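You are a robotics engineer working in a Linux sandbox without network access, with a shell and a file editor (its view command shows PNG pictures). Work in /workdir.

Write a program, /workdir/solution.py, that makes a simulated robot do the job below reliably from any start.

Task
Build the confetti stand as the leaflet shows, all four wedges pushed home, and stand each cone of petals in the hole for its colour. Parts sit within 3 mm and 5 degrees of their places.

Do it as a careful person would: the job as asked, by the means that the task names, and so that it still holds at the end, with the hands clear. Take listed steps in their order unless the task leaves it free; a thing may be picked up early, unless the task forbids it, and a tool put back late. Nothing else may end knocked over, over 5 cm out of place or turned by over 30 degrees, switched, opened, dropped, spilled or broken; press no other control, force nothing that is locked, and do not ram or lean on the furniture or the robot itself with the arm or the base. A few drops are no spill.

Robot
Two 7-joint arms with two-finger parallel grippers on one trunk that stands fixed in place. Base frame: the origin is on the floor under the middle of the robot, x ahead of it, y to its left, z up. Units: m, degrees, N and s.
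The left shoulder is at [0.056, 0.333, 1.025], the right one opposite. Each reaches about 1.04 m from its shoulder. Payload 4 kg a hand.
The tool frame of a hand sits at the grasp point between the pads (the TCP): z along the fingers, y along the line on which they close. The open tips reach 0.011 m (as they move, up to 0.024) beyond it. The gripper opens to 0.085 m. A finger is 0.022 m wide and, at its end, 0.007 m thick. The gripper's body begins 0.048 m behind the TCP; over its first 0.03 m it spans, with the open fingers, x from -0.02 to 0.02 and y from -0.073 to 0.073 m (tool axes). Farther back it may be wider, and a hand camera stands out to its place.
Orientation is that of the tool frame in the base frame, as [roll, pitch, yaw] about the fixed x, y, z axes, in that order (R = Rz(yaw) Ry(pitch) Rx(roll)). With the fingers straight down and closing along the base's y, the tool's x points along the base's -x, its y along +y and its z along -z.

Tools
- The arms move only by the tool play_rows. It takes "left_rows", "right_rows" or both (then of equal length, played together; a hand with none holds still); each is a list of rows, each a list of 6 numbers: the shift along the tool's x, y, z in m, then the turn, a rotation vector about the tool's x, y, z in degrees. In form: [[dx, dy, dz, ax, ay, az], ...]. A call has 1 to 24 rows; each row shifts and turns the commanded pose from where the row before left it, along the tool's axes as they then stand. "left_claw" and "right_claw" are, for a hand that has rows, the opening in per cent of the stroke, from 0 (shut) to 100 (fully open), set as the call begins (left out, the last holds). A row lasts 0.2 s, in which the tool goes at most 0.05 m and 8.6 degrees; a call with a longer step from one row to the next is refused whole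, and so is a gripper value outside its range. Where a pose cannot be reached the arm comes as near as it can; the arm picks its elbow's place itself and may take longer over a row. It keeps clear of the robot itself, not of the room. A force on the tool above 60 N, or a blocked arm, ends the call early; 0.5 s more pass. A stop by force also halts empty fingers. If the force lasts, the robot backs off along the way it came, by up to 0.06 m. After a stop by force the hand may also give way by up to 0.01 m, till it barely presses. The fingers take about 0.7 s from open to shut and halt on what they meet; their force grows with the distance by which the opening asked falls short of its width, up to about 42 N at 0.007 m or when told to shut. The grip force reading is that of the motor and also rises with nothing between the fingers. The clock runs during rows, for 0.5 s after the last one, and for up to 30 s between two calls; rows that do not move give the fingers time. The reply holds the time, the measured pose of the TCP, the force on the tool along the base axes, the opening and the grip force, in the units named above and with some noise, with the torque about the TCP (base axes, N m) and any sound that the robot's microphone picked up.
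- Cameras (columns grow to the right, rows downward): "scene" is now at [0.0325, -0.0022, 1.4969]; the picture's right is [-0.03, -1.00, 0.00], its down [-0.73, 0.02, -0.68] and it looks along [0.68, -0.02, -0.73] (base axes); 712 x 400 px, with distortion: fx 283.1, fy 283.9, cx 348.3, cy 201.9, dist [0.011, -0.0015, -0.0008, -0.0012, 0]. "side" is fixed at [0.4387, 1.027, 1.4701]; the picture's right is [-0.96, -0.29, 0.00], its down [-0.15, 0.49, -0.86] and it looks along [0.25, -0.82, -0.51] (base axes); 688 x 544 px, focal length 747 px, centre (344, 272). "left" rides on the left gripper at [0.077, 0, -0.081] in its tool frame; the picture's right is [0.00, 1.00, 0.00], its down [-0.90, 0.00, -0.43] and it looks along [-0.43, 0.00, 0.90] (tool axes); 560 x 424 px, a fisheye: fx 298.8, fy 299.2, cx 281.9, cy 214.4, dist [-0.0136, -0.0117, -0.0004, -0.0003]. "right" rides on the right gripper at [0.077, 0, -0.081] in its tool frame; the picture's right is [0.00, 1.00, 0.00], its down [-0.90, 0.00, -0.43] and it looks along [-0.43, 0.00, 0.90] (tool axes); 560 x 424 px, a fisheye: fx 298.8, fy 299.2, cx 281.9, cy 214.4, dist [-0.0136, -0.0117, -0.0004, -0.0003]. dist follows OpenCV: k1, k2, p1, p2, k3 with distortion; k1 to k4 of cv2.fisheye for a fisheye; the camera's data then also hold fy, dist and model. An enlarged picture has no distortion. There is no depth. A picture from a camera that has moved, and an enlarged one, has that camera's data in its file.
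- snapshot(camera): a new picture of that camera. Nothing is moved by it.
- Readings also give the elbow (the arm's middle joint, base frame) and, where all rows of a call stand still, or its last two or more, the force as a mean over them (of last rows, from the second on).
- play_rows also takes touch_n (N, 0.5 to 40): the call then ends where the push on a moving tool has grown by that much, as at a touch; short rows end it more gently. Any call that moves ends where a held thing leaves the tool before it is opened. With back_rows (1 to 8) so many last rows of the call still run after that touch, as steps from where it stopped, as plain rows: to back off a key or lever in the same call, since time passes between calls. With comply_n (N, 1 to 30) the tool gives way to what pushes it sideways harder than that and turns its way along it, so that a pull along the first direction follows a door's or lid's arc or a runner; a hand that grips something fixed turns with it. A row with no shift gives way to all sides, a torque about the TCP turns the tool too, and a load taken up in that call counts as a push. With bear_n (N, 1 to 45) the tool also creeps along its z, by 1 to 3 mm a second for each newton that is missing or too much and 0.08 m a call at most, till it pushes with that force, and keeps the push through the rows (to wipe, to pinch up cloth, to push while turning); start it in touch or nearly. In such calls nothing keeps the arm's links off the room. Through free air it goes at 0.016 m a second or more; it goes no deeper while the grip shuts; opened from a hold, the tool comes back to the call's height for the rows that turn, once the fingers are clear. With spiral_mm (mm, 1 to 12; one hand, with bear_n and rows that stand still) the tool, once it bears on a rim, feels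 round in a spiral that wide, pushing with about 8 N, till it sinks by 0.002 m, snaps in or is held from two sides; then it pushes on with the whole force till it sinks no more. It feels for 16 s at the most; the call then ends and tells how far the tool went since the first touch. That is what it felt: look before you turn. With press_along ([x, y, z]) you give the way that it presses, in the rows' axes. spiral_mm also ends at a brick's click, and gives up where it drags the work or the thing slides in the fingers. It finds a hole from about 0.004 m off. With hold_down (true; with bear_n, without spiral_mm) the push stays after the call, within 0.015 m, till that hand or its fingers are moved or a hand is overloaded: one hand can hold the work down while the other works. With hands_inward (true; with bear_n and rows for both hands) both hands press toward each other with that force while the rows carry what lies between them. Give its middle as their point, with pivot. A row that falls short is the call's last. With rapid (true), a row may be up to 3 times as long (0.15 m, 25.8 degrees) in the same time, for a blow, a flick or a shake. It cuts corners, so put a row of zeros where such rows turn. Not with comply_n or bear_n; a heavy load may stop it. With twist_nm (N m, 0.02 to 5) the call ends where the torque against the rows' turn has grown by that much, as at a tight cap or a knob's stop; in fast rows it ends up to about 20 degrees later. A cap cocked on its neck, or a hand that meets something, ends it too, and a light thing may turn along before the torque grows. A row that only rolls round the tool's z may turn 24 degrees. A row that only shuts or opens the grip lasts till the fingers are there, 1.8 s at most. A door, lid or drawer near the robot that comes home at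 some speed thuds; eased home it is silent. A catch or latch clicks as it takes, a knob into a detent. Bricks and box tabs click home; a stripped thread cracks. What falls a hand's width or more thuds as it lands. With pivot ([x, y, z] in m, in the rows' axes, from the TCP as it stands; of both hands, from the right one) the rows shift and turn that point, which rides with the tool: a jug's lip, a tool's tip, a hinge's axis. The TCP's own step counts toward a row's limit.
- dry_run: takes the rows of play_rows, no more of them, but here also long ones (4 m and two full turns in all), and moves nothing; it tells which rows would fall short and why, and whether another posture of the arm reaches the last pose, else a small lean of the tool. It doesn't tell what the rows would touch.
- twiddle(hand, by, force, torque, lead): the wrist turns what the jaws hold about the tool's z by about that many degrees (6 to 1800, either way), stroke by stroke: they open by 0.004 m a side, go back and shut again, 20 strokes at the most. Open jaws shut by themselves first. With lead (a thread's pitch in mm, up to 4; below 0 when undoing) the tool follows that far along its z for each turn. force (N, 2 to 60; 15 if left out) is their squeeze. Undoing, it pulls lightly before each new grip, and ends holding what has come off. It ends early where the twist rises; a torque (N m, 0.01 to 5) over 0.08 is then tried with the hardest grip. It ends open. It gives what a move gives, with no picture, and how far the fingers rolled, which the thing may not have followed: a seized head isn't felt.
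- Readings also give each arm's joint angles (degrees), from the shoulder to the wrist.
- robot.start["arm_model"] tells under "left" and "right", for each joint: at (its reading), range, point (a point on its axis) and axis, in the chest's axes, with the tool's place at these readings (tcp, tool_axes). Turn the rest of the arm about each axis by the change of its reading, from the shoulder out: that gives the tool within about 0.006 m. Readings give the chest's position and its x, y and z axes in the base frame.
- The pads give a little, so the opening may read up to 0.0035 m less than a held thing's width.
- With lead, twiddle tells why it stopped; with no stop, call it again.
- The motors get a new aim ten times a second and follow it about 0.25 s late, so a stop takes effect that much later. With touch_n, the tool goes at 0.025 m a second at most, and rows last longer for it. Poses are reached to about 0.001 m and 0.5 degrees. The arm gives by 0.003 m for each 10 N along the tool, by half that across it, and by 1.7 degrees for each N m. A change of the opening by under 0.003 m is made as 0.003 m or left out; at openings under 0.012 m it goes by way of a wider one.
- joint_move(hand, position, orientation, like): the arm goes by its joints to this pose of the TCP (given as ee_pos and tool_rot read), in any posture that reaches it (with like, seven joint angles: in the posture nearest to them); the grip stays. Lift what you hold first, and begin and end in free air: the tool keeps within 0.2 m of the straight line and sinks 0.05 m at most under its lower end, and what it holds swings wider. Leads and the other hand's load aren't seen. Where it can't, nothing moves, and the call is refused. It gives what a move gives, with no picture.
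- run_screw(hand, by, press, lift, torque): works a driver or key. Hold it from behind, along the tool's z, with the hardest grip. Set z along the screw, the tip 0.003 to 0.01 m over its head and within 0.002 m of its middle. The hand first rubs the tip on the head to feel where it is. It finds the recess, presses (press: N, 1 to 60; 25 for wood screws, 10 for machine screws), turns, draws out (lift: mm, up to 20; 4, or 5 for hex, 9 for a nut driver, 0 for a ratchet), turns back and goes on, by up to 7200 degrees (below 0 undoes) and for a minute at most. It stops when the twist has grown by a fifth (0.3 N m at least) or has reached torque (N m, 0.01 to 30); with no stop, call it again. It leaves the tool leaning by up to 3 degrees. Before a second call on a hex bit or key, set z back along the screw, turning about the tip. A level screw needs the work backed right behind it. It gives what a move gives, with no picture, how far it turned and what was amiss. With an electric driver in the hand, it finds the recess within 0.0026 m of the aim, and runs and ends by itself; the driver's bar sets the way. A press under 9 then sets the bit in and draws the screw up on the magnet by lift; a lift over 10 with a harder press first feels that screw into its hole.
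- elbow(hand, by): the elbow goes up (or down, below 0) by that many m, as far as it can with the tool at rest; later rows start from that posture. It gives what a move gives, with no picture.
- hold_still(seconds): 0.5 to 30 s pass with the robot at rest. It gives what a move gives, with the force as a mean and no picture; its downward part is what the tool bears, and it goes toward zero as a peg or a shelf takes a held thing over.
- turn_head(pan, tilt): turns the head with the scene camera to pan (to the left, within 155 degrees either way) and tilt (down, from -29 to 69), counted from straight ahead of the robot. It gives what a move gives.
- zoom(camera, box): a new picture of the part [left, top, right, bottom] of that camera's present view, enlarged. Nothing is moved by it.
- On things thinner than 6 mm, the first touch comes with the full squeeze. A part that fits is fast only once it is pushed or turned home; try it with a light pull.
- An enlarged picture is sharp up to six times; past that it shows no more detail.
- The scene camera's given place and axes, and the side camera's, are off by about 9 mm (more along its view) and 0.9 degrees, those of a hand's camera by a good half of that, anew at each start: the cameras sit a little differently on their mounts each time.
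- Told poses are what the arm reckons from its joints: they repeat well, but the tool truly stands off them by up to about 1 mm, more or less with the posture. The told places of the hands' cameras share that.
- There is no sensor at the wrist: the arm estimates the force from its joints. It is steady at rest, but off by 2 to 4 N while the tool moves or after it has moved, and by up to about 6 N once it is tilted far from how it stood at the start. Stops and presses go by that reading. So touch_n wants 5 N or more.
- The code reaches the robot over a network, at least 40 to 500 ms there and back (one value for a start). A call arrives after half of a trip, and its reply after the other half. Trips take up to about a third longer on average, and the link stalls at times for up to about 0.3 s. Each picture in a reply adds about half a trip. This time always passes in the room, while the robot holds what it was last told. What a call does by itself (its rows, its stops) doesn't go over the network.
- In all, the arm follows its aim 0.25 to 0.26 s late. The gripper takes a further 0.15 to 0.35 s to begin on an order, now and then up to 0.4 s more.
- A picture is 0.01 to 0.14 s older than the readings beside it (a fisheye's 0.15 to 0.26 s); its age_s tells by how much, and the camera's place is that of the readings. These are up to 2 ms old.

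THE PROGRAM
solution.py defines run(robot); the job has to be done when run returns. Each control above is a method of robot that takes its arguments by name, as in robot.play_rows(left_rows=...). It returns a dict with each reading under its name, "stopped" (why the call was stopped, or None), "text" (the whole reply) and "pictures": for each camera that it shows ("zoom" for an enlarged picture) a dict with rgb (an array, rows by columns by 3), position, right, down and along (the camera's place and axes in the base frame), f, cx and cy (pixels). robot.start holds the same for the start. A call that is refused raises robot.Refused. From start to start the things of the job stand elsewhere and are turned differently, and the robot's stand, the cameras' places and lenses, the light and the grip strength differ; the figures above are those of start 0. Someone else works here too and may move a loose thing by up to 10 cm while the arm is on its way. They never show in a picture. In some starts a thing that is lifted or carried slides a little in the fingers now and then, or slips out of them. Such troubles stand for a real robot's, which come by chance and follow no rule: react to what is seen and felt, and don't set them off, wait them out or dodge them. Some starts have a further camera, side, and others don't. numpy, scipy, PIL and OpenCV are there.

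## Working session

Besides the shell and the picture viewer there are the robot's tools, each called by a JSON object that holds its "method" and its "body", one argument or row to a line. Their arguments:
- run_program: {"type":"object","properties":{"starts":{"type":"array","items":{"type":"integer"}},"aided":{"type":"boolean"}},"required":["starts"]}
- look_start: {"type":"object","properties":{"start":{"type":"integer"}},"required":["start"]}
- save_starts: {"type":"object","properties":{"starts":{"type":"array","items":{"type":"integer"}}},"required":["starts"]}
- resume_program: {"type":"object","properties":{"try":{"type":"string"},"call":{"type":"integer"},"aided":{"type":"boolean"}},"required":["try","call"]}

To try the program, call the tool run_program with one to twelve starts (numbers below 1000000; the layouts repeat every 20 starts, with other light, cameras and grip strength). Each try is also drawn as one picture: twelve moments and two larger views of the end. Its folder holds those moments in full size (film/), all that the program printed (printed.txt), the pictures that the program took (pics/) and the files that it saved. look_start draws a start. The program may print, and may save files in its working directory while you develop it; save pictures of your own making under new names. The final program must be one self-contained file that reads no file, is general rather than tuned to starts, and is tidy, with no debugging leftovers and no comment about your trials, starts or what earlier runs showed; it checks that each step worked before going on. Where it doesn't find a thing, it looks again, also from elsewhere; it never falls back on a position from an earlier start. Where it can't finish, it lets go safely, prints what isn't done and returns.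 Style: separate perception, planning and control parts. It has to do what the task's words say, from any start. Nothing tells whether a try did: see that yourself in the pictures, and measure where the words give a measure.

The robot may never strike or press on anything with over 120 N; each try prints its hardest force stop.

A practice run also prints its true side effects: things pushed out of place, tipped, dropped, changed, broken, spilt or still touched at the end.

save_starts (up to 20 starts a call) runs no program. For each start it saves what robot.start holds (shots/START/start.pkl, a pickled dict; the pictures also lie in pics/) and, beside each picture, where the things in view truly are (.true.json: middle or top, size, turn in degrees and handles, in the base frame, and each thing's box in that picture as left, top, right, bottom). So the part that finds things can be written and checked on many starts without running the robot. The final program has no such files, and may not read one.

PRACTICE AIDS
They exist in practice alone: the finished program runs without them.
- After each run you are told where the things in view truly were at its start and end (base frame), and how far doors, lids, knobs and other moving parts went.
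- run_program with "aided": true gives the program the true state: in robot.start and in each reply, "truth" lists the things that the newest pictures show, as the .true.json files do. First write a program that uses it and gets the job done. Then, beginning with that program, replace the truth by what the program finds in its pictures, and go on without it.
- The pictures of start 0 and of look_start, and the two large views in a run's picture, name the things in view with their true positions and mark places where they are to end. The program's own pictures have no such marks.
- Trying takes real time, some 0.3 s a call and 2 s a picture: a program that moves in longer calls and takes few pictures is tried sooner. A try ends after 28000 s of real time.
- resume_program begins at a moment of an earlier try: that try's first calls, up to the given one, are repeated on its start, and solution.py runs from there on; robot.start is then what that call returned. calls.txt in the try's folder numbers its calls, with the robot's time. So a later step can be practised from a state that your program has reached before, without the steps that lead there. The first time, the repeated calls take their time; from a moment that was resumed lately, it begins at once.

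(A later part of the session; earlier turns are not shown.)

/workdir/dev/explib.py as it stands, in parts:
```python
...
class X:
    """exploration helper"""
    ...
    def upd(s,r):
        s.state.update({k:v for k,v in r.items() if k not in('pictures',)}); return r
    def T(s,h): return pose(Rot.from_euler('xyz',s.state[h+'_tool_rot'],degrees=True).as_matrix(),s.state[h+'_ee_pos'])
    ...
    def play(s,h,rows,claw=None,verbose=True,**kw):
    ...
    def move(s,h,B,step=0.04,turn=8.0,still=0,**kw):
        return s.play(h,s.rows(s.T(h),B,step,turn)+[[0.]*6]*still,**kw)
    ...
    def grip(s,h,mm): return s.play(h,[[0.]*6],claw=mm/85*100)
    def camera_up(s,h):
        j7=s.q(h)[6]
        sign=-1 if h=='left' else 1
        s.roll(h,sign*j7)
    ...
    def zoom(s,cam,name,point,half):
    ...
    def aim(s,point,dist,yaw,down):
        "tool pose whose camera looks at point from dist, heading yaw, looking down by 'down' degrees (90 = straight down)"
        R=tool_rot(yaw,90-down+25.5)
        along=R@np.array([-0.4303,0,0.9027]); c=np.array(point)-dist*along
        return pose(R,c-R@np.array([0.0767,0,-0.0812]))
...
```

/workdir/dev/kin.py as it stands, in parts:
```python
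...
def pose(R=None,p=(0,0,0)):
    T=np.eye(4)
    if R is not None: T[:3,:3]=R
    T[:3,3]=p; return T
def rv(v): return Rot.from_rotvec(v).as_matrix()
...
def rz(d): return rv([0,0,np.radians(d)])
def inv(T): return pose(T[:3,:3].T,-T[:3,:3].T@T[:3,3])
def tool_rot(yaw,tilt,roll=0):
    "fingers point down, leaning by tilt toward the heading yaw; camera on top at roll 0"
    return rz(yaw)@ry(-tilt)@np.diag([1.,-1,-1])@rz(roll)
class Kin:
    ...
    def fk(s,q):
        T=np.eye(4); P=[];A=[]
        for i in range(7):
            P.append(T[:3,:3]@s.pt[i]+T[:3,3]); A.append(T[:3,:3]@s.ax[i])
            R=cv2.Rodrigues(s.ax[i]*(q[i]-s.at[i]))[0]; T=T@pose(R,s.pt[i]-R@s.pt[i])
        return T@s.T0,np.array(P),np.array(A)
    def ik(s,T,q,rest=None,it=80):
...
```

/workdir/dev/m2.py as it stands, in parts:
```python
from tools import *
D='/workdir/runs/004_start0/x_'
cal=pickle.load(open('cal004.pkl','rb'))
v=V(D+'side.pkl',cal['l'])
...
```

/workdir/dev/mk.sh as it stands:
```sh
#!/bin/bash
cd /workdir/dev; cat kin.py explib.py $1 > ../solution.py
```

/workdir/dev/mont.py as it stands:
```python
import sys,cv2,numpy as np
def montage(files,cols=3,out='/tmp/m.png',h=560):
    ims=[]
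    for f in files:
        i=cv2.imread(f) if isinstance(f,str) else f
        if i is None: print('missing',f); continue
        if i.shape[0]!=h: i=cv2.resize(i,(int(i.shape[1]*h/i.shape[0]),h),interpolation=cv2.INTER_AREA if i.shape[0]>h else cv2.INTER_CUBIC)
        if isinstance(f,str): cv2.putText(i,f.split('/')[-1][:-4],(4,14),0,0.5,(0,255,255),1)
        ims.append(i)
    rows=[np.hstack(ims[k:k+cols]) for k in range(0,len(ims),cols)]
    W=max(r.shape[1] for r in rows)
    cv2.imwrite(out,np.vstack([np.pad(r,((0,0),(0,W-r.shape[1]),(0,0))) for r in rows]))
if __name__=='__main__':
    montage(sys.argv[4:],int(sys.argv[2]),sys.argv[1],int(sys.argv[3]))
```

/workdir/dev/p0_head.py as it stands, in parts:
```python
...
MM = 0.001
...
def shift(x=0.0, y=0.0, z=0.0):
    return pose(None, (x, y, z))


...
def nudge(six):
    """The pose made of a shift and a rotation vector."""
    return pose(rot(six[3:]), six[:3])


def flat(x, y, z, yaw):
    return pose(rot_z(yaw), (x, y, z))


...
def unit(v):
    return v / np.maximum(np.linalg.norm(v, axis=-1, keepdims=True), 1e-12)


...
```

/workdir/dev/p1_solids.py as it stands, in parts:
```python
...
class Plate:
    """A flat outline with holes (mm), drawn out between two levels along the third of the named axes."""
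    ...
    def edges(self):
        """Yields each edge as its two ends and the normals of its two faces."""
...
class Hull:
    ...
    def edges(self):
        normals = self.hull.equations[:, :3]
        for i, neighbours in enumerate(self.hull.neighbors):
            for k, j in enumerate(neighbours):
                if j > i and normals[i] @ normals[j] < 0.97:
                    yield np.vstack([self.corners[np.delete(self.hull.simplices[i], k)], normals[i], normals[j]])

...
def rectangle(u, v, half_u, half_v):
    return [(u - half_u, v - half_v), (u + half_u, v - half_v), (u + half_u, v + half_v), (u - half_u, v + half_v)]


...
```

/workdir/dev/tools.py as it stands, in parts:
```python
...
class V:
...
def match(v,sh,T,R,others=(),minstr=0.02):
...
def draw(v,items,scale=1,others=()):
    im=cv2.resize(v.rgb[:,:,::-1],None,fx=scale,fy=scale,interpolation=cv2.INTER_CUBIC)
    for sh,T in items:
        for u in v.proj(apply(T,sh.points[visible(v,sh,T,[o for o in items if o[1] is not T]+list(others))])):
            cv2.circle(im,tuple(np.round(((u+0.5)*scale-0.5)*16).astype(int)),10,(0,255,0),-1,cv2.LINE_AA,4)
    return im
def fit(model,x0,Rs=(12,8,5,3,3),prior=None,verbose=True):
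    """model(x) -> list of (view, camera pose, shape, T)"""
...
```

View /tmp/o1.png

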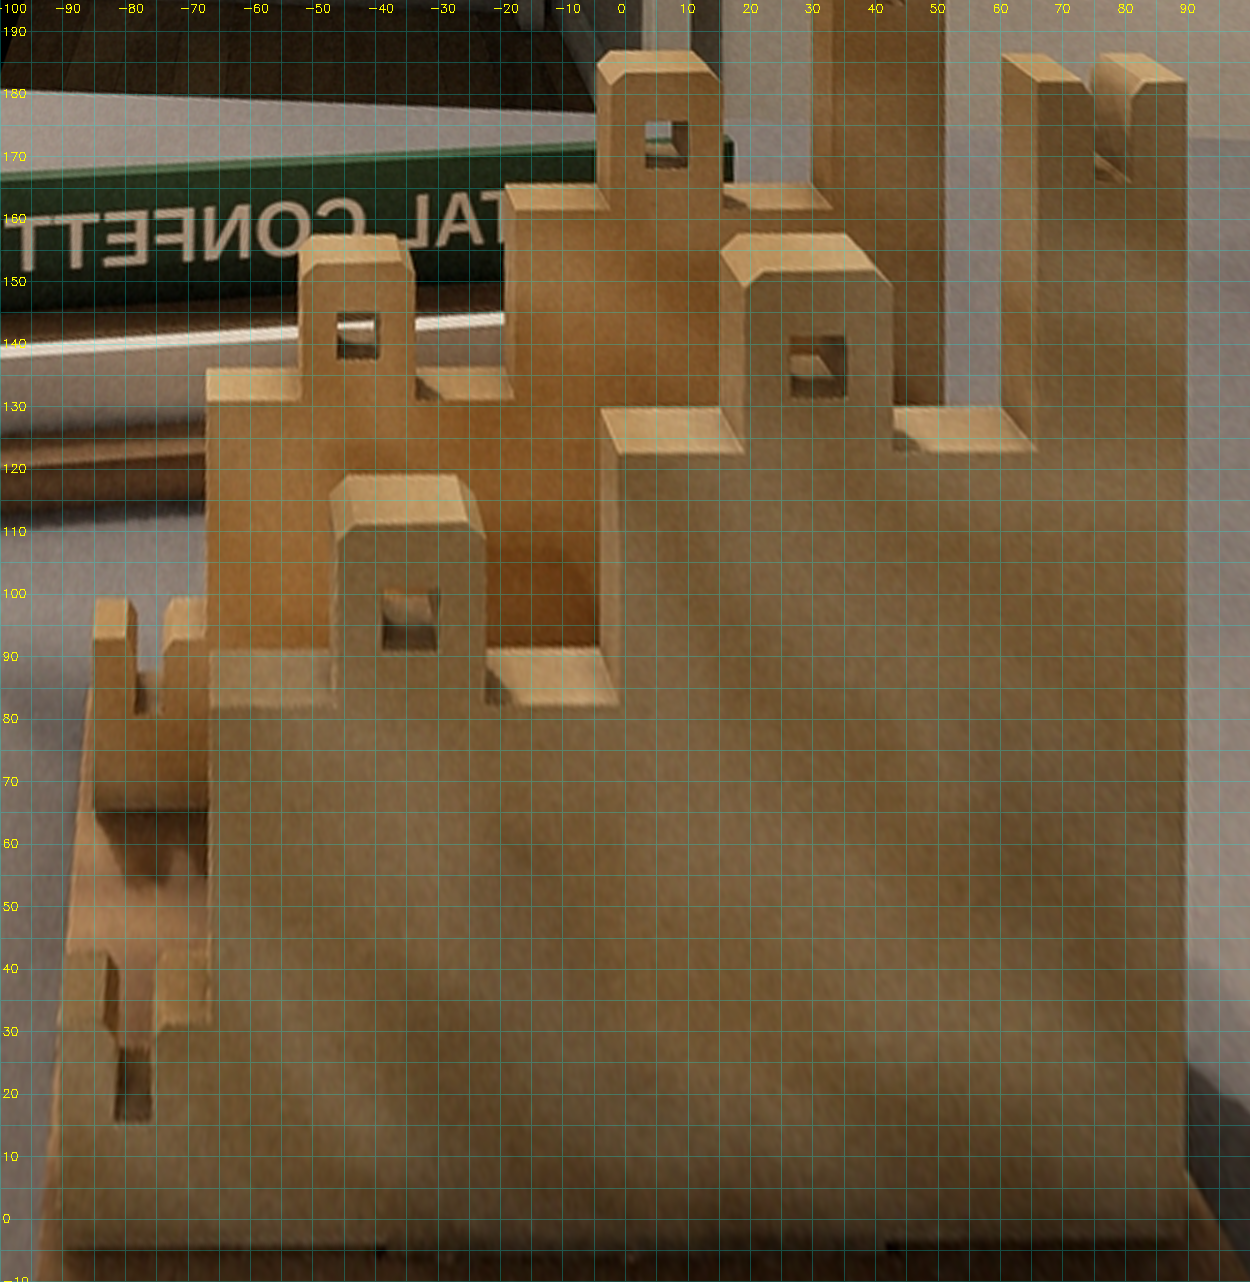

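View /tmp/o2.png

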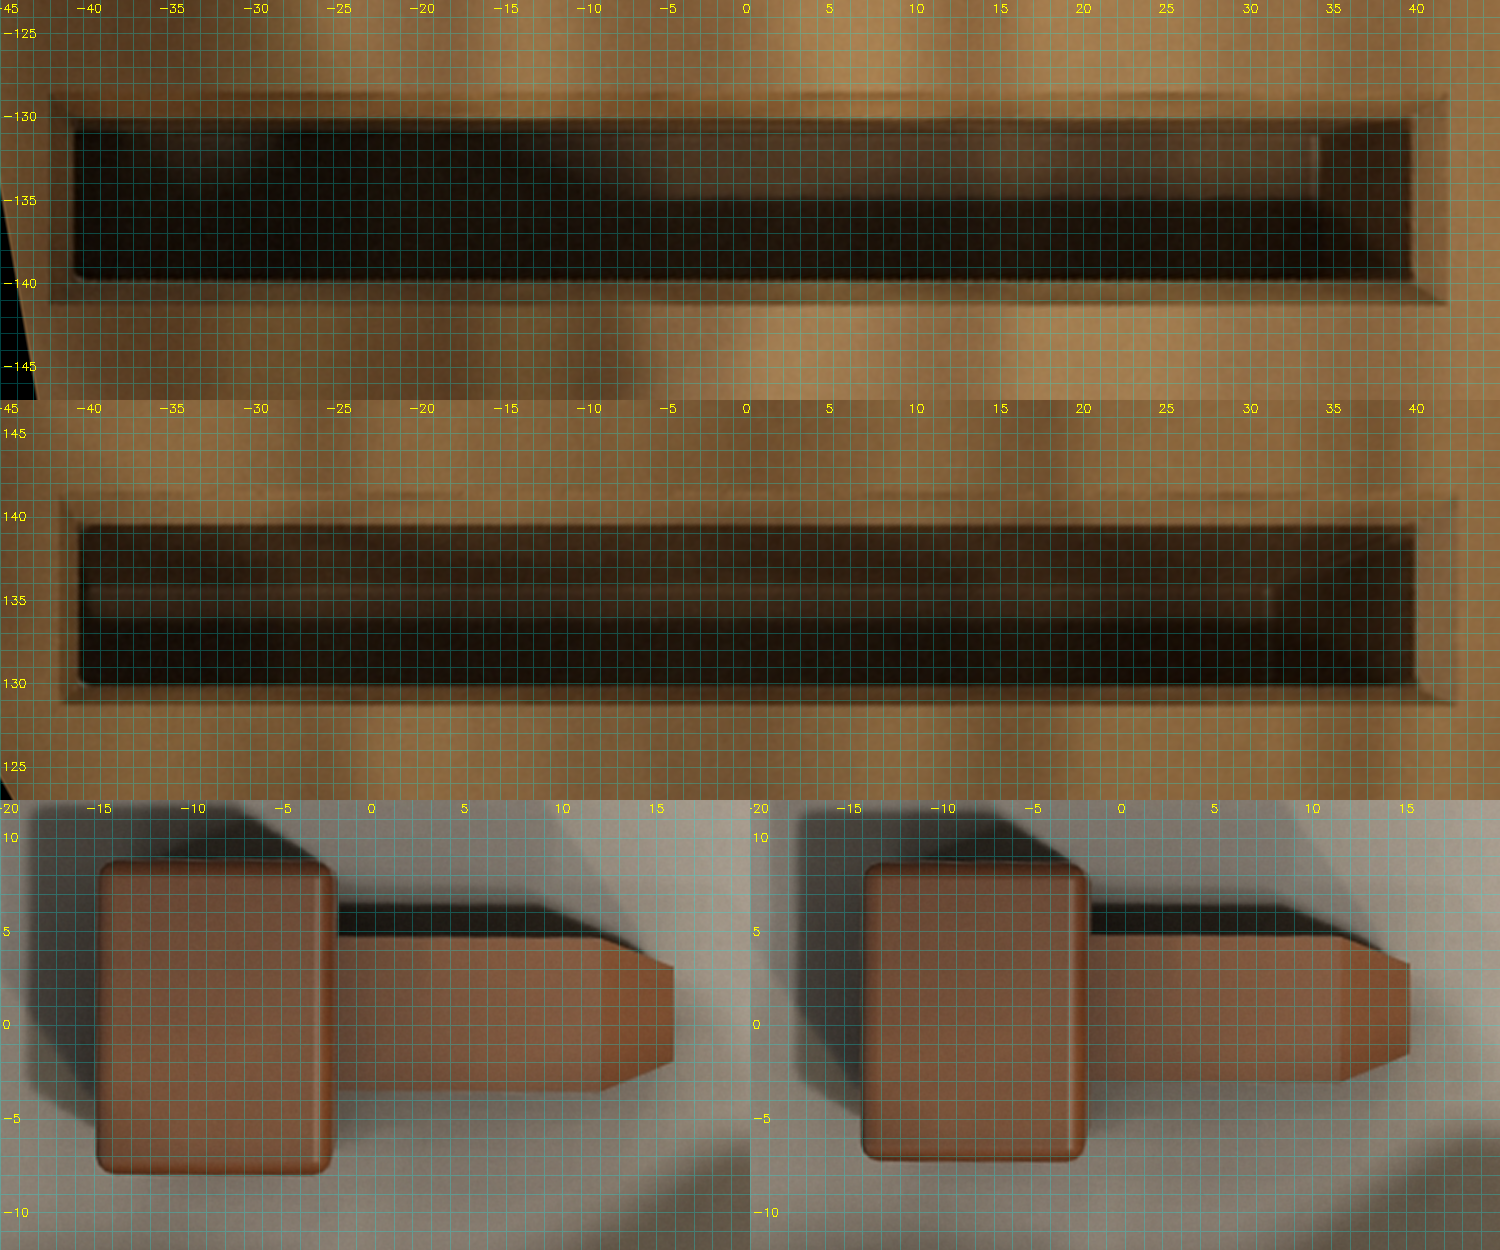

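```bash
cd /workdir/dev; cat > ik1.py <<'EOF'
from kin import *
import pickle,re
st=pickle.load(open('../shots/0/start.pkl','rb'))
K={h:Kin(st,h) for h in('left','right')}
last={h:np.radians(st[h+'_joint angles']) for h in K}
np.set_printoptions(suppress=True,linewidth=200)
for l in open('../runs/004_start0/printed.txt'):
    m=re.match(r't=\S+ (\w+) (\[.*?\]) (\[.*?\]) q (\[.*?\])',l)
    h=m[1]; q=np.radians(eval(m[4])); k=K[h]
    A=k.fk(last[h])[0]; B=k.fk(q)[0]
    w=Rot.from_matrix(A[:3,:3].T@B[:3,:3]).as_rotvec(); p=last[h].copy()
    for s in np.linspace(0,1,40)[1:]:
        p,e=k.ik(pose(A[:3,:3]@rv(w*s),A[:3,3]+(B[:3,3]-A[:3,3])*s),p,it=4)
    if np.abs(q-last[h]).max()>0.05: print(h[0],np.degrees(last[h]).round(),np.degrees(q).round(),'pred',np.degrees(p).round(),'elbow',k.fk(q)[1][3].round(2),k.fk(p)[1][3].round(2),'fkerr',((B[:3,3]-eval(m[2]))*1000).round(1))
    last[h]=q
EOF
python3 ik1.py
```

```text
l [ -54.   24.   -7.   83.    3.   73. -133.] [ -53.   22.   -5.   72.    2.   86. -132.] pred [ -54.   22.   -7.   72.    3.   86. -132.] elbow [0.15 0.46 1.41] [0.15 0.46 1.41] fkerr [-0.8  0.3  0.2]
l [ -53.   22.   -5.   72.    2.   86. -132.] [-82.  33. -61.  71.  29.  91. -22.] pred [-69.  25. -33.  72.  14.  87.  -9.] elbow [0.08 0.56 1.38] [0.12 0.5  1.41] fkerr [ 0.  -0.6  0.4]
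r [-10.  17. -46.  85.  12.  83. 144.] [ 71.  19.  66.  88. -17.  84.  31.] pred [  8.  13. -20.  86.   4.  82.   8.] elbow [ 0.11 -0.2   1.42] [ 0.15 -0.32  1.43] fkerr [-0.2  0.3  0.2]
l [-82.  33. -61.  71.  29.  91. -22.] [-77.  26. -83.  95.  31.  53. -11.] pred [-77.  26. -83.  95.  30.  53. -10.] elbow [0.09 0.51 1.41] [0.09 0.5  1.41] fkerr [-0.4 -0.6 -0.2]
r [ 71.  19.  66.  88. -17.  84.  31.] [ 56.  50.  56.  63. -39.  85.  12.] pred [ 56.  50.  57.  63. -40.  85.  13.] elbow [ 0.25 -0.07  1.29] [ 0.25 -0.06  1.29] fkerr [ 0.1 -0.1  0.1]
r [ 56.  50.  56.  63. -39.  85.  12.] [ 24.  44. -17.  61.  12.  76.  81.] pred [ 47.  45.  35.  63. -24.  79. 104.] elbow [ 0.33 -0.22  1.33] [ 0.27 -0.11  1.32] fkerr [-0.4 -0.5 -0.1]
r [ 24.  44. -17.  61.  12.  76.  81.] [ 56.  50.  57.  63. -40.  85.  12.] pred [34. 42.  6. 62. -4. 76. -9.] elbow [ 0.25 -0.06  1.29] [ 0.3  -0.17  1.34] fkerr [0.3 0.1 0.5]
r [ 56.  50.  57.  63. -40.  85.  13.] [ 60.  57.  76.  64. -55.  93. -80.] pred [ 60.  57.  75.  63. -54.  92. -81.] elbow [ 0.24 -0.02  1.25] [ 0.24 -0.03  1.25] fkerr [-0.5  0.2  0.6]
r [ 60.  57.  76.  64. -55.  93. -80.] [ 34.  42.   5.  62.  -3.  76. -10.] pred [ 56.  51.  58.  63. -41.  86.  13.] elbow [ 0.3  -0.18  1.34] [ 0.25 -0.06  1.29] fkerr [-0.7 -0.4  0. ]
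r [ 34.  42.   5.  62.  -3.  76. -10.] [ 55.  28.  20.  94.  10.  40. -46.] pred [ 55.  28.  20.  94.  10.  40. -46.] elbow [ 0.18 -0.17  1.39] [ 0.18 -0.17  1.39] fkerr [ 0.1 -1.   0.2]
r [ 55.  28.  20.  94.  10.  40. -46.] [  31.   36.  -44.  122.   96.   67. -139.] pred [107.  44.  67. 124.  31.   4. -89.] elbow [ 0.27 -0.21  1.37] [-0.02 -0.05  1.33] fkerr [-0.7 -0.2 -0.3]
r [  31.   36.  -44.  122.   96.   67. -139.] [ -29.   33.  -57.  126.  157.    5. -119.] pred [ -29.   33.  -57.  126.  157.    5. -119.] elbow [ 0.25 -0.45  1.38] [ 0.25 -0.45  1.38] fkerr [-1.2  0.4 -0.2]
r [ -29.   33.  -57.  126.  157.    5. -119.] [  16.   41.    1.   99.  112.    3. -117.] pred [  17.   41.    3.   99.  121.    2. -126.] elbow [ 0.33 -0.26  1.34] [ 0.33 -0.25  1.34] fkerr [-0.2 -0.2  0.5]
r [  16.   41.    1.   99.  112.    3. -117.] [  15.   58.  -31.   94.  146.   31. -129.] pred [  14.   58.  -32.   94.  146.   31. -129.] elbow [ 0.4  -0.25  1.25] [ 0.4  -0.25  1.25] fkerr [-0.2 -0.4  0.4]
r [  15.   58.  -31.   94.  146.   31. -129.] [-11.  17. -40. 109.  41.  37. -54.] pred [ -8.  16. -36. 109.  38.  36. -52.] elbow [ 0.17 -0.36  1.43] [ 0.17 -0.35  1.43] fkerr [-0.5 -0.1 -0.2]
r [-11.  17. -40. 109.  41.  37. -54.] [   7.   34.   -7.  122.   90.    9. -101.] pred [   9.   34.   -5.  122.   90.    8. -101.] elbow [ 0.29 -0.3   1.38] [ 0.29 -0.3   1.38] fkerr [ 0.3 -0.4  0.4]
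r [   7.   34.   -7.  122.   90.    9. -101.] [ -27.  106.  -82.  145.  159.  117. -100.] pred [  -2.   62.  -29.  145.  155.   85. -163.] elbow [ 0.42 -0.53  0.92] [ 0.43 -0.35  1.22] fkerr [-0.8  0.6  0.2]
r [ -27.  106.  -82.  145.  159.  117. -100.] [-28. 108. -85. 145. 160. 117. -95.] pred [-28. 105. -82. 145. 159. 116. -99.] elbow [ 0.41 -0.53  0.9 ] [ 0.41 -0.53  0.92] fkerr [-0.3 -0.3  0.8]
r [-28. 108. -85. 145. 160. 117. -95.] [ -56.   61. -124.   97.   79.   98.  -51.] pred [ -45.   71. -137.   98.   90.  116.  -54.] elbow [ 0.25 -0.64  1.23] [ 0.33 -0.62  1.16] fkerr [-0.5  0.8  0.7]
l [-77.  26. -83.  95.  31.  53. -11.] [ 16.  55. -54.  53.  42.  88. -37.] pred [ 16.  55. -55.  53.  43.  88. -37.] elbow [0.39 0.24 1.27] [0.39 0.24 1.27] fkerr [-0.4  0.  -0.1]
l [ 16.  55. -54.  53.  42.  88. -37.] [  42.   46.   18.   56.  -13.   80. -108.] pred [  21.   50.  -35.   54.   27.   82. -130.] elbow [0.29 0.13 1.32] [0.36 0.22 1.3 ] fkerr [-0.5 -0.4 -0. ]
l [  42.   46.   17.   55.  -13.   80. -108.] [ 16.  55. -55.  53.  42.  88. -37.] pred [ 33.  46.  -4.  55.   3.  79. -17.] elbow [0.39 0.25 1.27] [0.32 0.17 1.32] fkerr [ 0.1  0.3 -0.1]
l [ 16.  55. -55.  53.  42.  88. -37.] [ 12.  61. -72.  53.  57.  94.  58.] pred [ 13.  61. -71.  53.  56.  93.  58.] elbow [0.42 0.26 1.23] [0.42 0.26 1.24] fkerr [-0.7 -0.   0.2]
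l [ 13.  61. -72.  53.  57.  94.  57.] [ 34.  46.  -2.  54.   2.  79. -16.] pred [ 15.  56. -57.  53.  44.  88. -38.] elbow [0.31 0.17 1.32] [0.39 0.25 1.27] fkerr [-0.7 -0.5  0.5]
l [ 34.  46.  -2.  54.   2.  79. -16.] [ 54.  31.  14.  88.  14.  44. -51.] pred [ 53.  31.  13.  88.  15.  44. -52.] elbow [0.19 0.16 1.38] [0.19 0.16 1.39] fkerr [-0.8 -0.4 -0.3]
l [ 54.  31.  14.  88.  14.  44. -51.] [  98.   38.   48.  117.   62.   18. -120.] pred [ 104.   42.   58.  118.   42.   12. -101.] elbow [0.03 0.07 1.35] [-0.    0.05  1.33] fkerr [-1.1 -0.9 -0.3]
l [  98.   38.   48.  117.   62.   18. -120.] [ -22.   35.  -57.  124.  137.   10. -104.] pred [ 71.  45.  81. 127.  76. -71. -65.] elbow [0.28 0.43 1.37] [0.17 0.05 1.32] fkerr [-0.9 -0.6 -0.2]
l [ -22.   35.  -57.  124.  137.   10. -104.] [-10.  72. -60.  73. 151. -21. -81.] pred [-11.  73. -63.  73. 158. -21. -86.] elbow [0.45 0.41 1.16] [0.45 0.41 1.15] fkerr [-1.1 -0.9  0.7]
```

```bash
cd /workdir/dev; cat > m3.py <<'EOF'
from tools import *
D='/workdir/runs/004_start0/x_'
cal=pickle.load(open('cal004.pkl','rb'))
vs=[V(D+f'side{n}.pkl',cal['l']) for n in ['','_front','_low','_up','_post']]
P0=dict(fz=36,fnx=-78,fnw=3,fnb=20,ncx=1.5,ncz=3,s1=-66,z1=87,t1=-34,tw=12,th=29,tc=3,hw=4.5,h0=9,h1=18,s2=-1,z2=127,t2=31,s3=66,pnx=78,pnb=171)
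def side(p):
    g=type('G',(),p)
    def notch(x,top,bot): return [(x-g.fnw-g.ncx,top),(x-g.fnw,top-g.ncz),(x-g.fnw,bot),(x+g.fnw,bot),(x+g.fnw,top-g.ncz),(x+g.fnw+g.ncx,top)]
    def tab(x,z): return [(x-g.tw,z),(x-g.tw,z+g.th-g.tc),(x-g.tw+g.tc,z+g.th),(x+g.tw-g.tc,z+g.th),(x+g.tw,z+g.th-g.tc),(x+g.tw,z)]
    o=[(-90,0),(-90,g.fz),*notch(g.fnx,g.fz,g.fnb),(g.s1,g.fz),(g.s1,g.z1),*tab(g.t1,g.z1),(g.s2,g.z1),(g.s2,g.z2),*tab(g.t2,g.z2),(g.s3,g.z2),(g.s3,187),*notch(g.pnx,187,g.pnb),(90,187),(90,0)]
    return Plate(o,(-4.5,4.5),'xzy',[rectangle(x,z+(g.h0+g.h1)/2,g.hw,(g.h1-g.h0)/2) for x,z in((g.t1,g.z1),(g.t2,g.z2))])
class PShape(Shape):
    counts=None
    def __init__(s,solids,counts,spacing):
        s.solids=solids; E=np.array([e for so in solids for e in so.edges()])
        if not counts: counts.append(np.maximum(1,(np.linalg.norm(E[:,1]-E[:,0],axis=1)/(spacing*MM)).astype(int)))
        c=counts[0]; i=np.repeat(np.arange(len(E)),c); t=np.concatenate([(np.arange(k)+.5)/k for k in c])[:,None]
        s.points=E[i,0]+(E[i,1]-E[i,0])*t; s.tangents=unit(E[i,1]-E[i,0]); s.face_a=E[i,2]; s.face_b=E[i,3]
if __name__=='__main__':
    cnt=[]
    def model(x):
        p={k:v+(x[7+i] if len(x)>7 else 0) for i,(k,v) in enumerate(P0.items())}
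        sh=PShape([side(p)],cnt,0.8); T=flat(0.74,-0.25,0.758,-4)@nudge(x[:6]*MM); T2=T@shift(x[6]*MM,-0.06,0)
        return [(v,v.told@cal['l'],sh,T) for v in vs]
    x=fit(model,np.zeros(7),Rs=(12,8,5))
    print(x)
    x=fit(model,np.r_[x,np.zeros(len(P0))],Rs=(10,7,5,4,3,3),prior=lambda x:x[7:]*0.3)
    print(x[:7],{k:round(float(v+x[7+i]),2) for i,(k,v) in enumerate(P0.items())})
    it=model(x); montage([draw(v,[(s,T)]) for v,_,s,T in it],3,'/tmp/a.png')
EOF
time python3 m3.py
```

```text
R 12 n 3820 mad 0.748
R 8 n 3811 mad 0.694
R 5 n 3801 mad 0.577
[-0.549 -0.108  0.184 -7.004  1.554 -7.929  0.   ]
R 10 n 3840 mad 0.458
R 7 n 3855 mad 0.388
R 5 n 3850 mad 0.322
R 4 n 3843 mad 0.297
R 3 n 3835 mad 0.281
R 3 n 3834 mad 0.278
[    -0.506     -0.31      -0.519     -9.548     -5.261      1.522 708241.44 ] {'fz': 36.24, 'fnx': -78.08, 'fnw': 2.97, 'fnb': 20.38, 'ncx': 1.94, 'ncz': 2.93, 's1': -65.73, 'z1': 87.32, 't1': -33.26, 'tw': 11.82, 'th': 29.22, 'tc': 2.81, 'hw': 4.51, 'h0': 8.98, 'h1': 18.92, 's2': -0.17, 'z2': 127.8, 't2': 31.66, 's3': 66.6, 'pnx': 78.28, 'pnb': 171.2}
real	0m4.019s
user	0m6.969s
sys	0m0.084s
```

View /tmp/a.png

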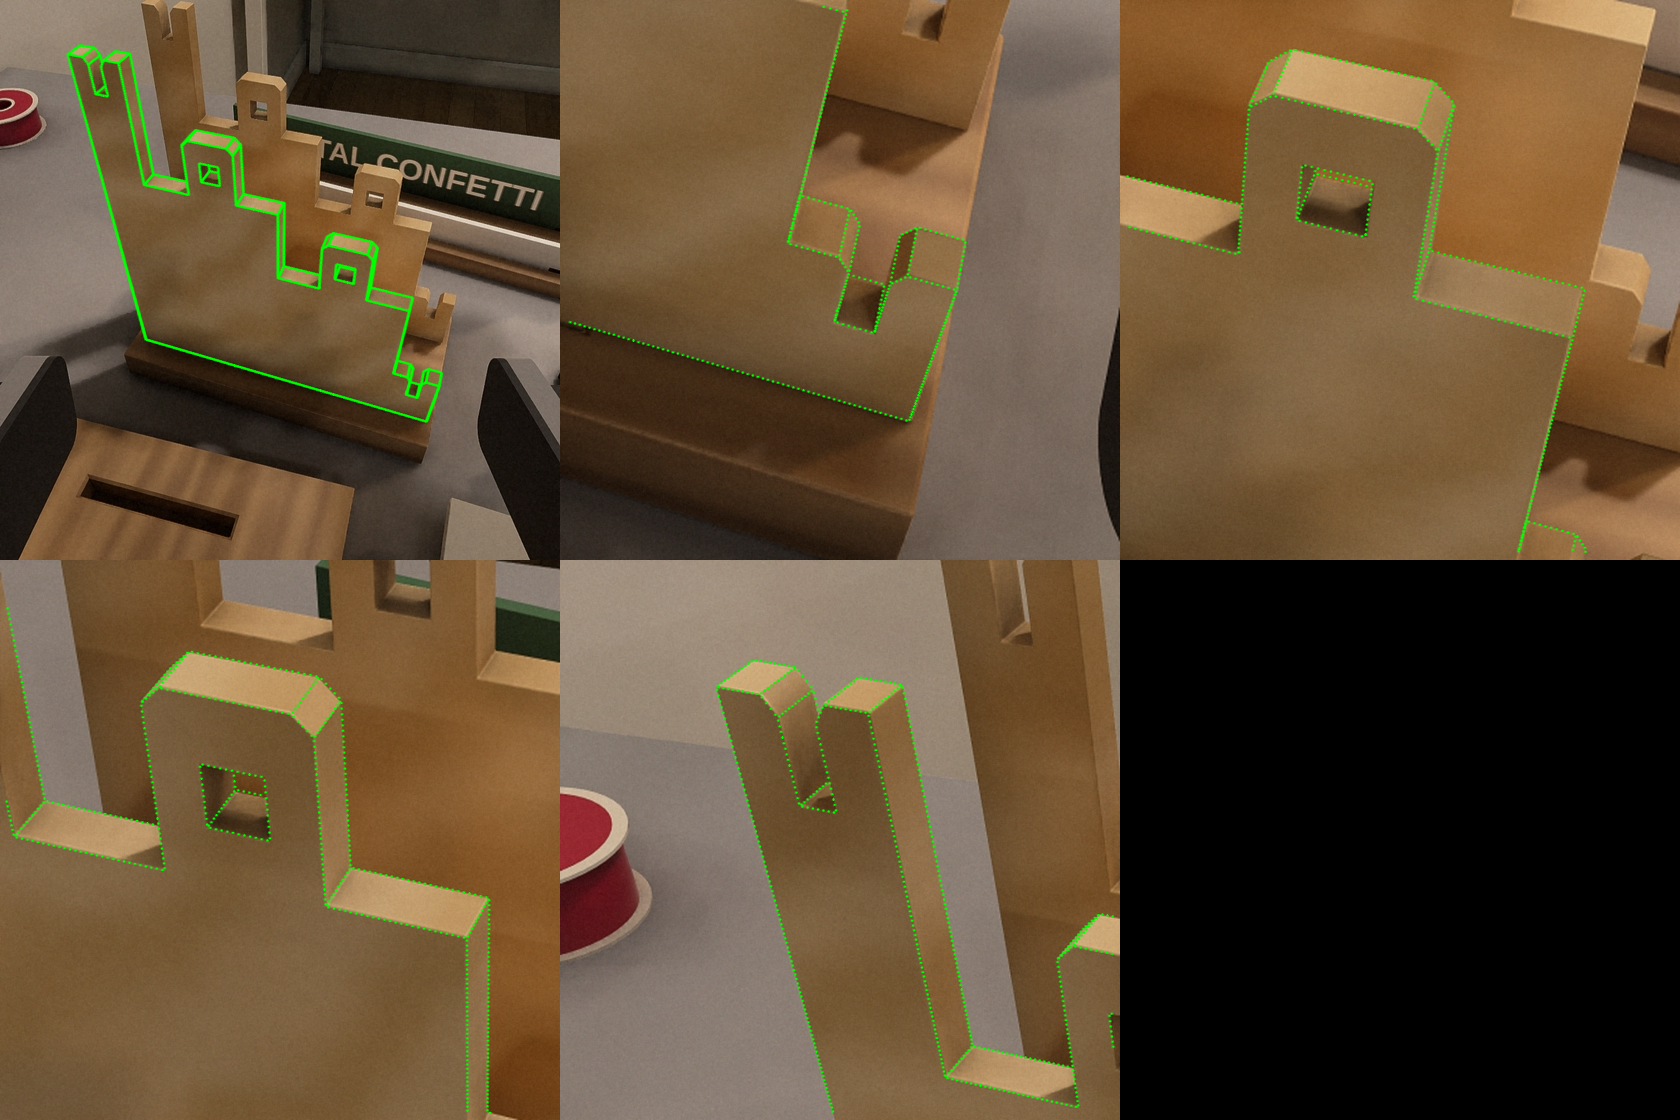

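```bash
cd /workdir/dev; cat >> explib.py <<'EOF'
REST=np.radians([0,40,0,70,0,40,0])
def go(x,h,T,rest=None):
    if not hasattr(x,'K'): x.K={k:Kin(pickle.load(open('/workdir/shots/0/start.pkl','rb')),k) for k in('left','right')}
    rest=REST if rest is None else np.radians(rest)
    q,e=x.K[h].ik(T,rest,rest)
    t0=x.state['time']; q0=np.array(x.q(h))
    r=x.upd(x.r.joint_move(hand=h,position=[float(a) for a in T[:3,3]],orientation=[float(a) for a in Rot.from_matrix(T[:3,:3]).as_euler('xyz',degrees=True)],like=[float(a) for a in np.degrees(q)]))
    print(f"t={r['time']} GO dt={r['time']-t0:.1f} dq={np.abs(np.array(x.q(h))-q0).max():.0f}",h,r[h+'_ee_pos'],r[h+'_tool_rot'],'q',x.q(h),'want',np.degrees(q).round(),'e %.4f'%e,r['stopped'])
def still(x,s=1.0): 
    r=x.upd(x.r.hold_still(seconds=s)); return r
def flat(x,y,z,yaw): return pose(rz(yaw),(x,y,z))
def sh(x=0,y=0,z=0): return pose(None,(x,y,z))
def tr(r,name): return [(t['centre'],t['yaw'],t['tilt']) for t in r['truth'] if t['name']==name]
EOF
cat > e2.py <<'EOF'
def run(robot):
    x=X(robot)
    for h in('left','right'):
        B=x.T(h); B[2,3]=1.08; x.move(h,B)
        x.camera_up(h)
    go(x,'left',pose(tool_rot(0,20),[0.55,0.35,1.1]))
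    go(x,'right',pose(tool_rot(0,20),[0.58,-0.15,1.0]))
    # the right gripper, seen by the left camera
    c=x.T('right')@np.array([0,0,-0.05,1]); c=c[:3]
    go(x,'left',x.aim(c,0.3,-90,25)); still(x,1.5)
    x.zoom('left','grip_side',c,0.12)
    for g in (85,56,30,16,9,0):
        x.grip('right',g); still(x,0.5); x.zoom('right',f'fing{g}',(x.T('right')@[0,0,0,1])[:3],0.06)
    x.zoom('left','grip_side0',c,0.12)
    B=x.T('right')@pose(rz(90)); x.move('right',B); still(x,1.5)
    for g in (0,9,30,56,85):
        x.grip('right',g); still(x,0.5); x.zoom('left',f'grip_face{g}',c,0.10)
    x.move('right',B@pose(rz(-90)))
    go(x,'left',pose(tool_rot(0,20),[0.55,0.35,1.1]))
    # side
    S=flat(0.7395,-0.2503,0.758,-3.9); G=pose(tool_rot(0,50),[0.005,0,0.115])
    x.grip('right',35)
    go(x,'right',S@G@sh(z=-0.08)); still(x)
    x.zoom('right','side_pre',(S@[0,0,0.12,1])[:3],0.11)
    x.move('right',S@G,step=0.01); still(x)
    x.zoom('right','side_at',(S@[0,0,0.12,1])[:3],0.09)
    x.grip('right',0)
    x.shift('right',[0,0,0.03],step=0.005); x.shift('right',[0,0,0.06],step=0.02); still(x)
    x.zoom('right','side_held',(x.T('right')@inv(G)@[0,0,0.12,1])[:3],0.09)
    H=flat(0.68,-0.15,0.88,0); x.move('right',H@G,step=0.025)
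    for i,(yaw,down,d) in enumerate([(-90,15,0.28),(-60,35,0.28)]):
        go(x,'left',x.aim((H@[0,0,0.07,1])[:3],d,yaw,down)); still(x,1.5)
        x.zoom('left',f'held{i}',(H@[0,0,0.08,1])[:3],0.12)
        for n,p in dict(t0=[-0.04,0,0],t1=[0.04,0,0],front=[-0.07,0,0.03],post=[0.065,0,0.16]).items(): x.zoom('left',f'held{i}_'+n,(H@[*p,1])[:3],0.035)
    go(x,'left',x.aim([0.778,-0.154,0.8],0.28,-70,45))
    P=flat(0.778,-0.0193,0.762,0.25)@sh(y=-0.135)
    x.move('right',P@sh(z=0.06)@G,step=0.025); x.move('right',P@sh(z=0.016)@G,step=0.01); still(x,1.5); x.move('right',P@sh(z=0.016)@G); still(x)
    x.zoom('left','ins0',(P@[0,0,0.01,1])[:3],0.06); x.zoom('right','ins0r',(P@[0,0,0.05,1])[:3],0.1)
    r=x.move('right',P@sh(z=-0.003)@G,step=0.001,touch_n=8); print(r['text']); still(x)
    x.zoom('left','ins1',(P@[0,0,0.01,1])[:3],0.06)
    print('depth',(inv(P)@x.T('right')@inv(G)).round(4),tr(x.state,'stand side'))
    r=x.play('right',[[0.]*6]*5,bear_n=15,press_along=[float(a) for a in x.T('right')[:3,:3].T@[0,0,-1]]); print(r['text'])
    print('depth',(inv(P)@x.T('right')@inv(G)).round(4),tr(x.state,'stand side'))
    x.grip('right',35); x.move('right',x.T('right')@sh(z=-0.08),step=0.02); still(x)
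    x.zoom('left','ins2',(P@[0,0,0.08,1])[:3],0.12); print(tr(x.state,'stand side'))
    # rail and sign
    go(x,'left',pose(tool_rot(0,20),[0.55,0.35,1.1]))
    for name,S,top in(('rail',flat(0.702,-0.416,0.746,-9),0.030),('sign',flat(0.694,-0.466,0.746,-9),0.052)):
        G=pose(tool_rot(0,25),[-0.01,0,0.042 if name=='rail' else 0.05])
        x.grip('right',25)
        go(x,'right',sh(z=0.25)@S@G); x.move('right',sh(z=0.08)@S@G); still(x)
        x.zoom('right',name+'_pre',S[:3,3],0.17)
        x.move('right',S@G,step=0.01); x.grip('right',0)
        x.shift('right',[0,0,0.03],step=0.005); x.shift('right',[0,0,0.2],step=0.025); still(x)
        x.zoom('right',name+'_held',(x.T('right')@inv(G))[:3,3],0.15)
        H=flat(0.6,-0.15,1.02,0); x.move('right',H@G,step=0.025)
        go(x,'left',x.aim((H@[0,0,0.02,1])[:3],0.3,-90,15)); still(x,1.5)
        x.zoom('left',name,(H@[0,0,0.02,1])[:3],0.17)
        for s in(-1,1): x.zoom('left',name+f'_end{s}',(H@[s*0.135,0,0.02,1])[:3],0.035)
        x.move('right',sh(z=0.25)@S@G,step=0.025); x.move('right',sh(z=0.02)@S@G,step=0.025); still(x); x.move('right',sh(z=0.0)@S@G,step=0.002,touch_n=6)
        x.grip('right',25); x.shift('right',[0,0,0.25])
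EOF
./mk.sh e2.py
```

```text
(no output)
```

{"method": "run_program", "body": {
  "starts": [0],
  "aided": true
}}

```text
start 0: the program crashed; ended at 86 s after 61 calls; force stops 0; side effects: stand side is still touched; picture: runs/005_start0/film.png
truly, at the start (base frame, m): stand base middle [0.778, -0.018, 0.751], turned -90.0 degrees; stand side middle [0.74, -0.25, 0.845], turned -94.0 degrees; stand side middle [0.735, -0.309, 0.845], turned -94.0 degrees; front rail middle [0.702, -0.416, 0.761], turned -9.0 degrees; sign board middle [0.694, -0.466, 0.772], turned -9.0 degrees; cone shelf middle [0.532, -0.019, 0.758], turned -94.0 degrees; locking wedge middle [0.536, -0.241, 0.747], turned 102.0 degrees; locking wedge middle [0.52, -0.298, 0.747], turned -76.0 degrees; cone shelf middle [0.618, -0.025, 0.758], turned -94.0 degrees; locking wedge middle [0.58, -0.251, 0.747], turned 92.0 degrees; locking wedge middle [0.564, -0.299, 0.747], turned -114.0 degrees; confetti cone middle [0.63, 0.387, 0.802], turned -77.0 degrees; confetti cone middle [0.717, 0.334, 0.802], turned -27.0 degrees; confetti cone middle [0.56, 0.37, 0.802], turned 23.0 degrees; confetti cone middle [0.663, 0.247, 0.802], turned 73.0 degrees; confetti cone middle [0.787, 0.35, 0.802], turned 123.0 degrees
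truly, at the end (base frame, m): stand base middle [0.778, -0.018, 0.751], turned -90.0 degrees; stand side middle [0.68, -0.15, 0.967], turned -90.0 degrees; stand side middle [0.735, -0.31, 0.845], turned -94.0 degrees; front rail middle [0.702, -0.416, 0.761], turned -9.0 degrees; sign board middle [0.694, -0.466, 0.772], turned -9.0 degrees; cone shelf middle [0.532, -0.019, 0.758], turned -94.0 degrees; locking wedge middle [0.536, -0.241, 0.747], turned 102.0 degrees; locking wedge middle [0.52, -0.298, 0.747], turned -76.0 degrees; cone shelf middle [0.618, -0.025, 0.758], turned -94.0 degrees; locking wedge middle [0.58, -0.251, 0.747], turned 92.0 degrees; locking wedge middle [0.564, -0.299, 0.747], turned -114.0 degrees; confetti cone middle [0.63, 0.387, 0.802], turned -77.0 degrees; confetti cone middle [0.717, 0.334, 0.802], turned -27.0 degrees; confetti cone middle [0.56, 0.37, 0.802], turned 23.0 degrees; confetti cone middle [0.663, 0.247, 0.802], turned 73.0 degrees; confetti cone middle [0.787, 0.35, 0.802], turned 123.0 degrees
848 0.1 None []
t=60.4 right [0.5798, -0.1503, 1.0004] [179.8, -20.2, 0.1] q [24.8, 22.5, 2.0, 90.5, 9.5, 48.8, -28.1] F [0.0, 0.1, 0.4] gap 0.0848 0.0 None []
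t=67.0 GO dt=6.6 dq=117 left [0.5496, 0.3503, 1.0999] [-179.8, -20.1, 0.0] q [-4.3, 10.1, -1.5, 88.8, -0.6, 61.0, 3.0] want [-3. 10.  0. 89. -1. 61.  4.] e 0.0000 None
t=68.4 right [0.5799, -0.15, 1.0003] [179.9, -20.2, 0.0] q [24.8, 22.5, 2.0, 90.5, 9.4, 48.8, -28.3] F [-0.2, -0.3, -0.7] gap 0.0348 0.0 None []
t=72.4 GO dt=4.0 dq=62 right [0.6834, -0.2465, 0.9237] [-179.8, -49.9, -4.1] q [29.0, 32.6, 20.7, 114.3, -18.3, -13.6, -0.6] want [ 29.  33.  21. 114. -18. -14.  -1.] e 0.0000 None
t=76.5 right [0.7448, -0.2507, 0.8731] [-179.8, -49.9, -4.1] q [22.3, 43.1, 15.7, 104.3, -15.7, -14.8, -2.5] F [-0.1, 2.1, 0.3] gap 0.0348 0.1 None []
t=79.6 right [0.7447, -0.2502, 0.873] [179.7, -50.0, -3.8] q [22.9, 43.2, 16.3, 104.3, -16.0, -14.8, -2.4] F [-1.0, 2.6, -0.7] gap 0.0092 42.1 None []
t=81.5 right [0.7437, -0.2508, 0.9033] [179.5, -49.9, -3.6] q [24.5, 39.9, 18.7, 103.6, -16.6, -10.4, -1.4] F [-0.2, 0.4, -0.7] gap 0.0092 41.7 None []
t=82.9 right [0.7435, -0.2504, 0.9637] [179.5, -49.9, -3.5] q [28.4, 34.1, 24.4, 101.0, -17.2, -1.2, -0.3] F [-1.1, 2.3, 1.0] gap 0.0092 41.9 None []
t=86.2 right [0.6842, -0.1513, 0.9954] [-179.7, -50.2, 0.0] q [52.6, 30.5, 40.7, 105.7, -20.6, 2.7, -4.3] F [-0.2, -0.2, -0.7] gap 0.0092 41.6 None []
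Traceback (most recent call last):
  File "solution.py", line 148, in run
    go(x,'left',x.aim((H@[0,0,0.07,1])[:3],d,yaw,down)); still(x,1.5)
    ~~^^^^^^^^^^^^^^^^^^^^^^^^^^^^^^^^^^^^^^^^^^^^^^^^^
  File "solution.py", line 110, in go
    r=x.upd(x.r.joint_move(hand=h,position=[float(a) for a in T[:3,3]],orientation=[float(a) for a in Rot.from_matrix(T[:3,:3]).as_euler('xyz',degrees=True)],like=[float(a) for a in np.degrees(q)]))
            ~~~~~~~~~~~~~~^^^^^^^^^^^^^^^^^^^^^^^^^^^^^^^^^^^^^^^^^^^^^^^^^^^^^^^^^^^^^^^^^^^^^^^^^^^^^^^^^^^^^^^^^^^^^^^^^^^^^^^^^^^^^^^^^^^^^^^^^^^^^^^^^^^^^^^^^^^^^^^^^^^^^^^^^^^^^^^^^^^^^^^^^^^
Refused: it found no way there; nothing moved
```

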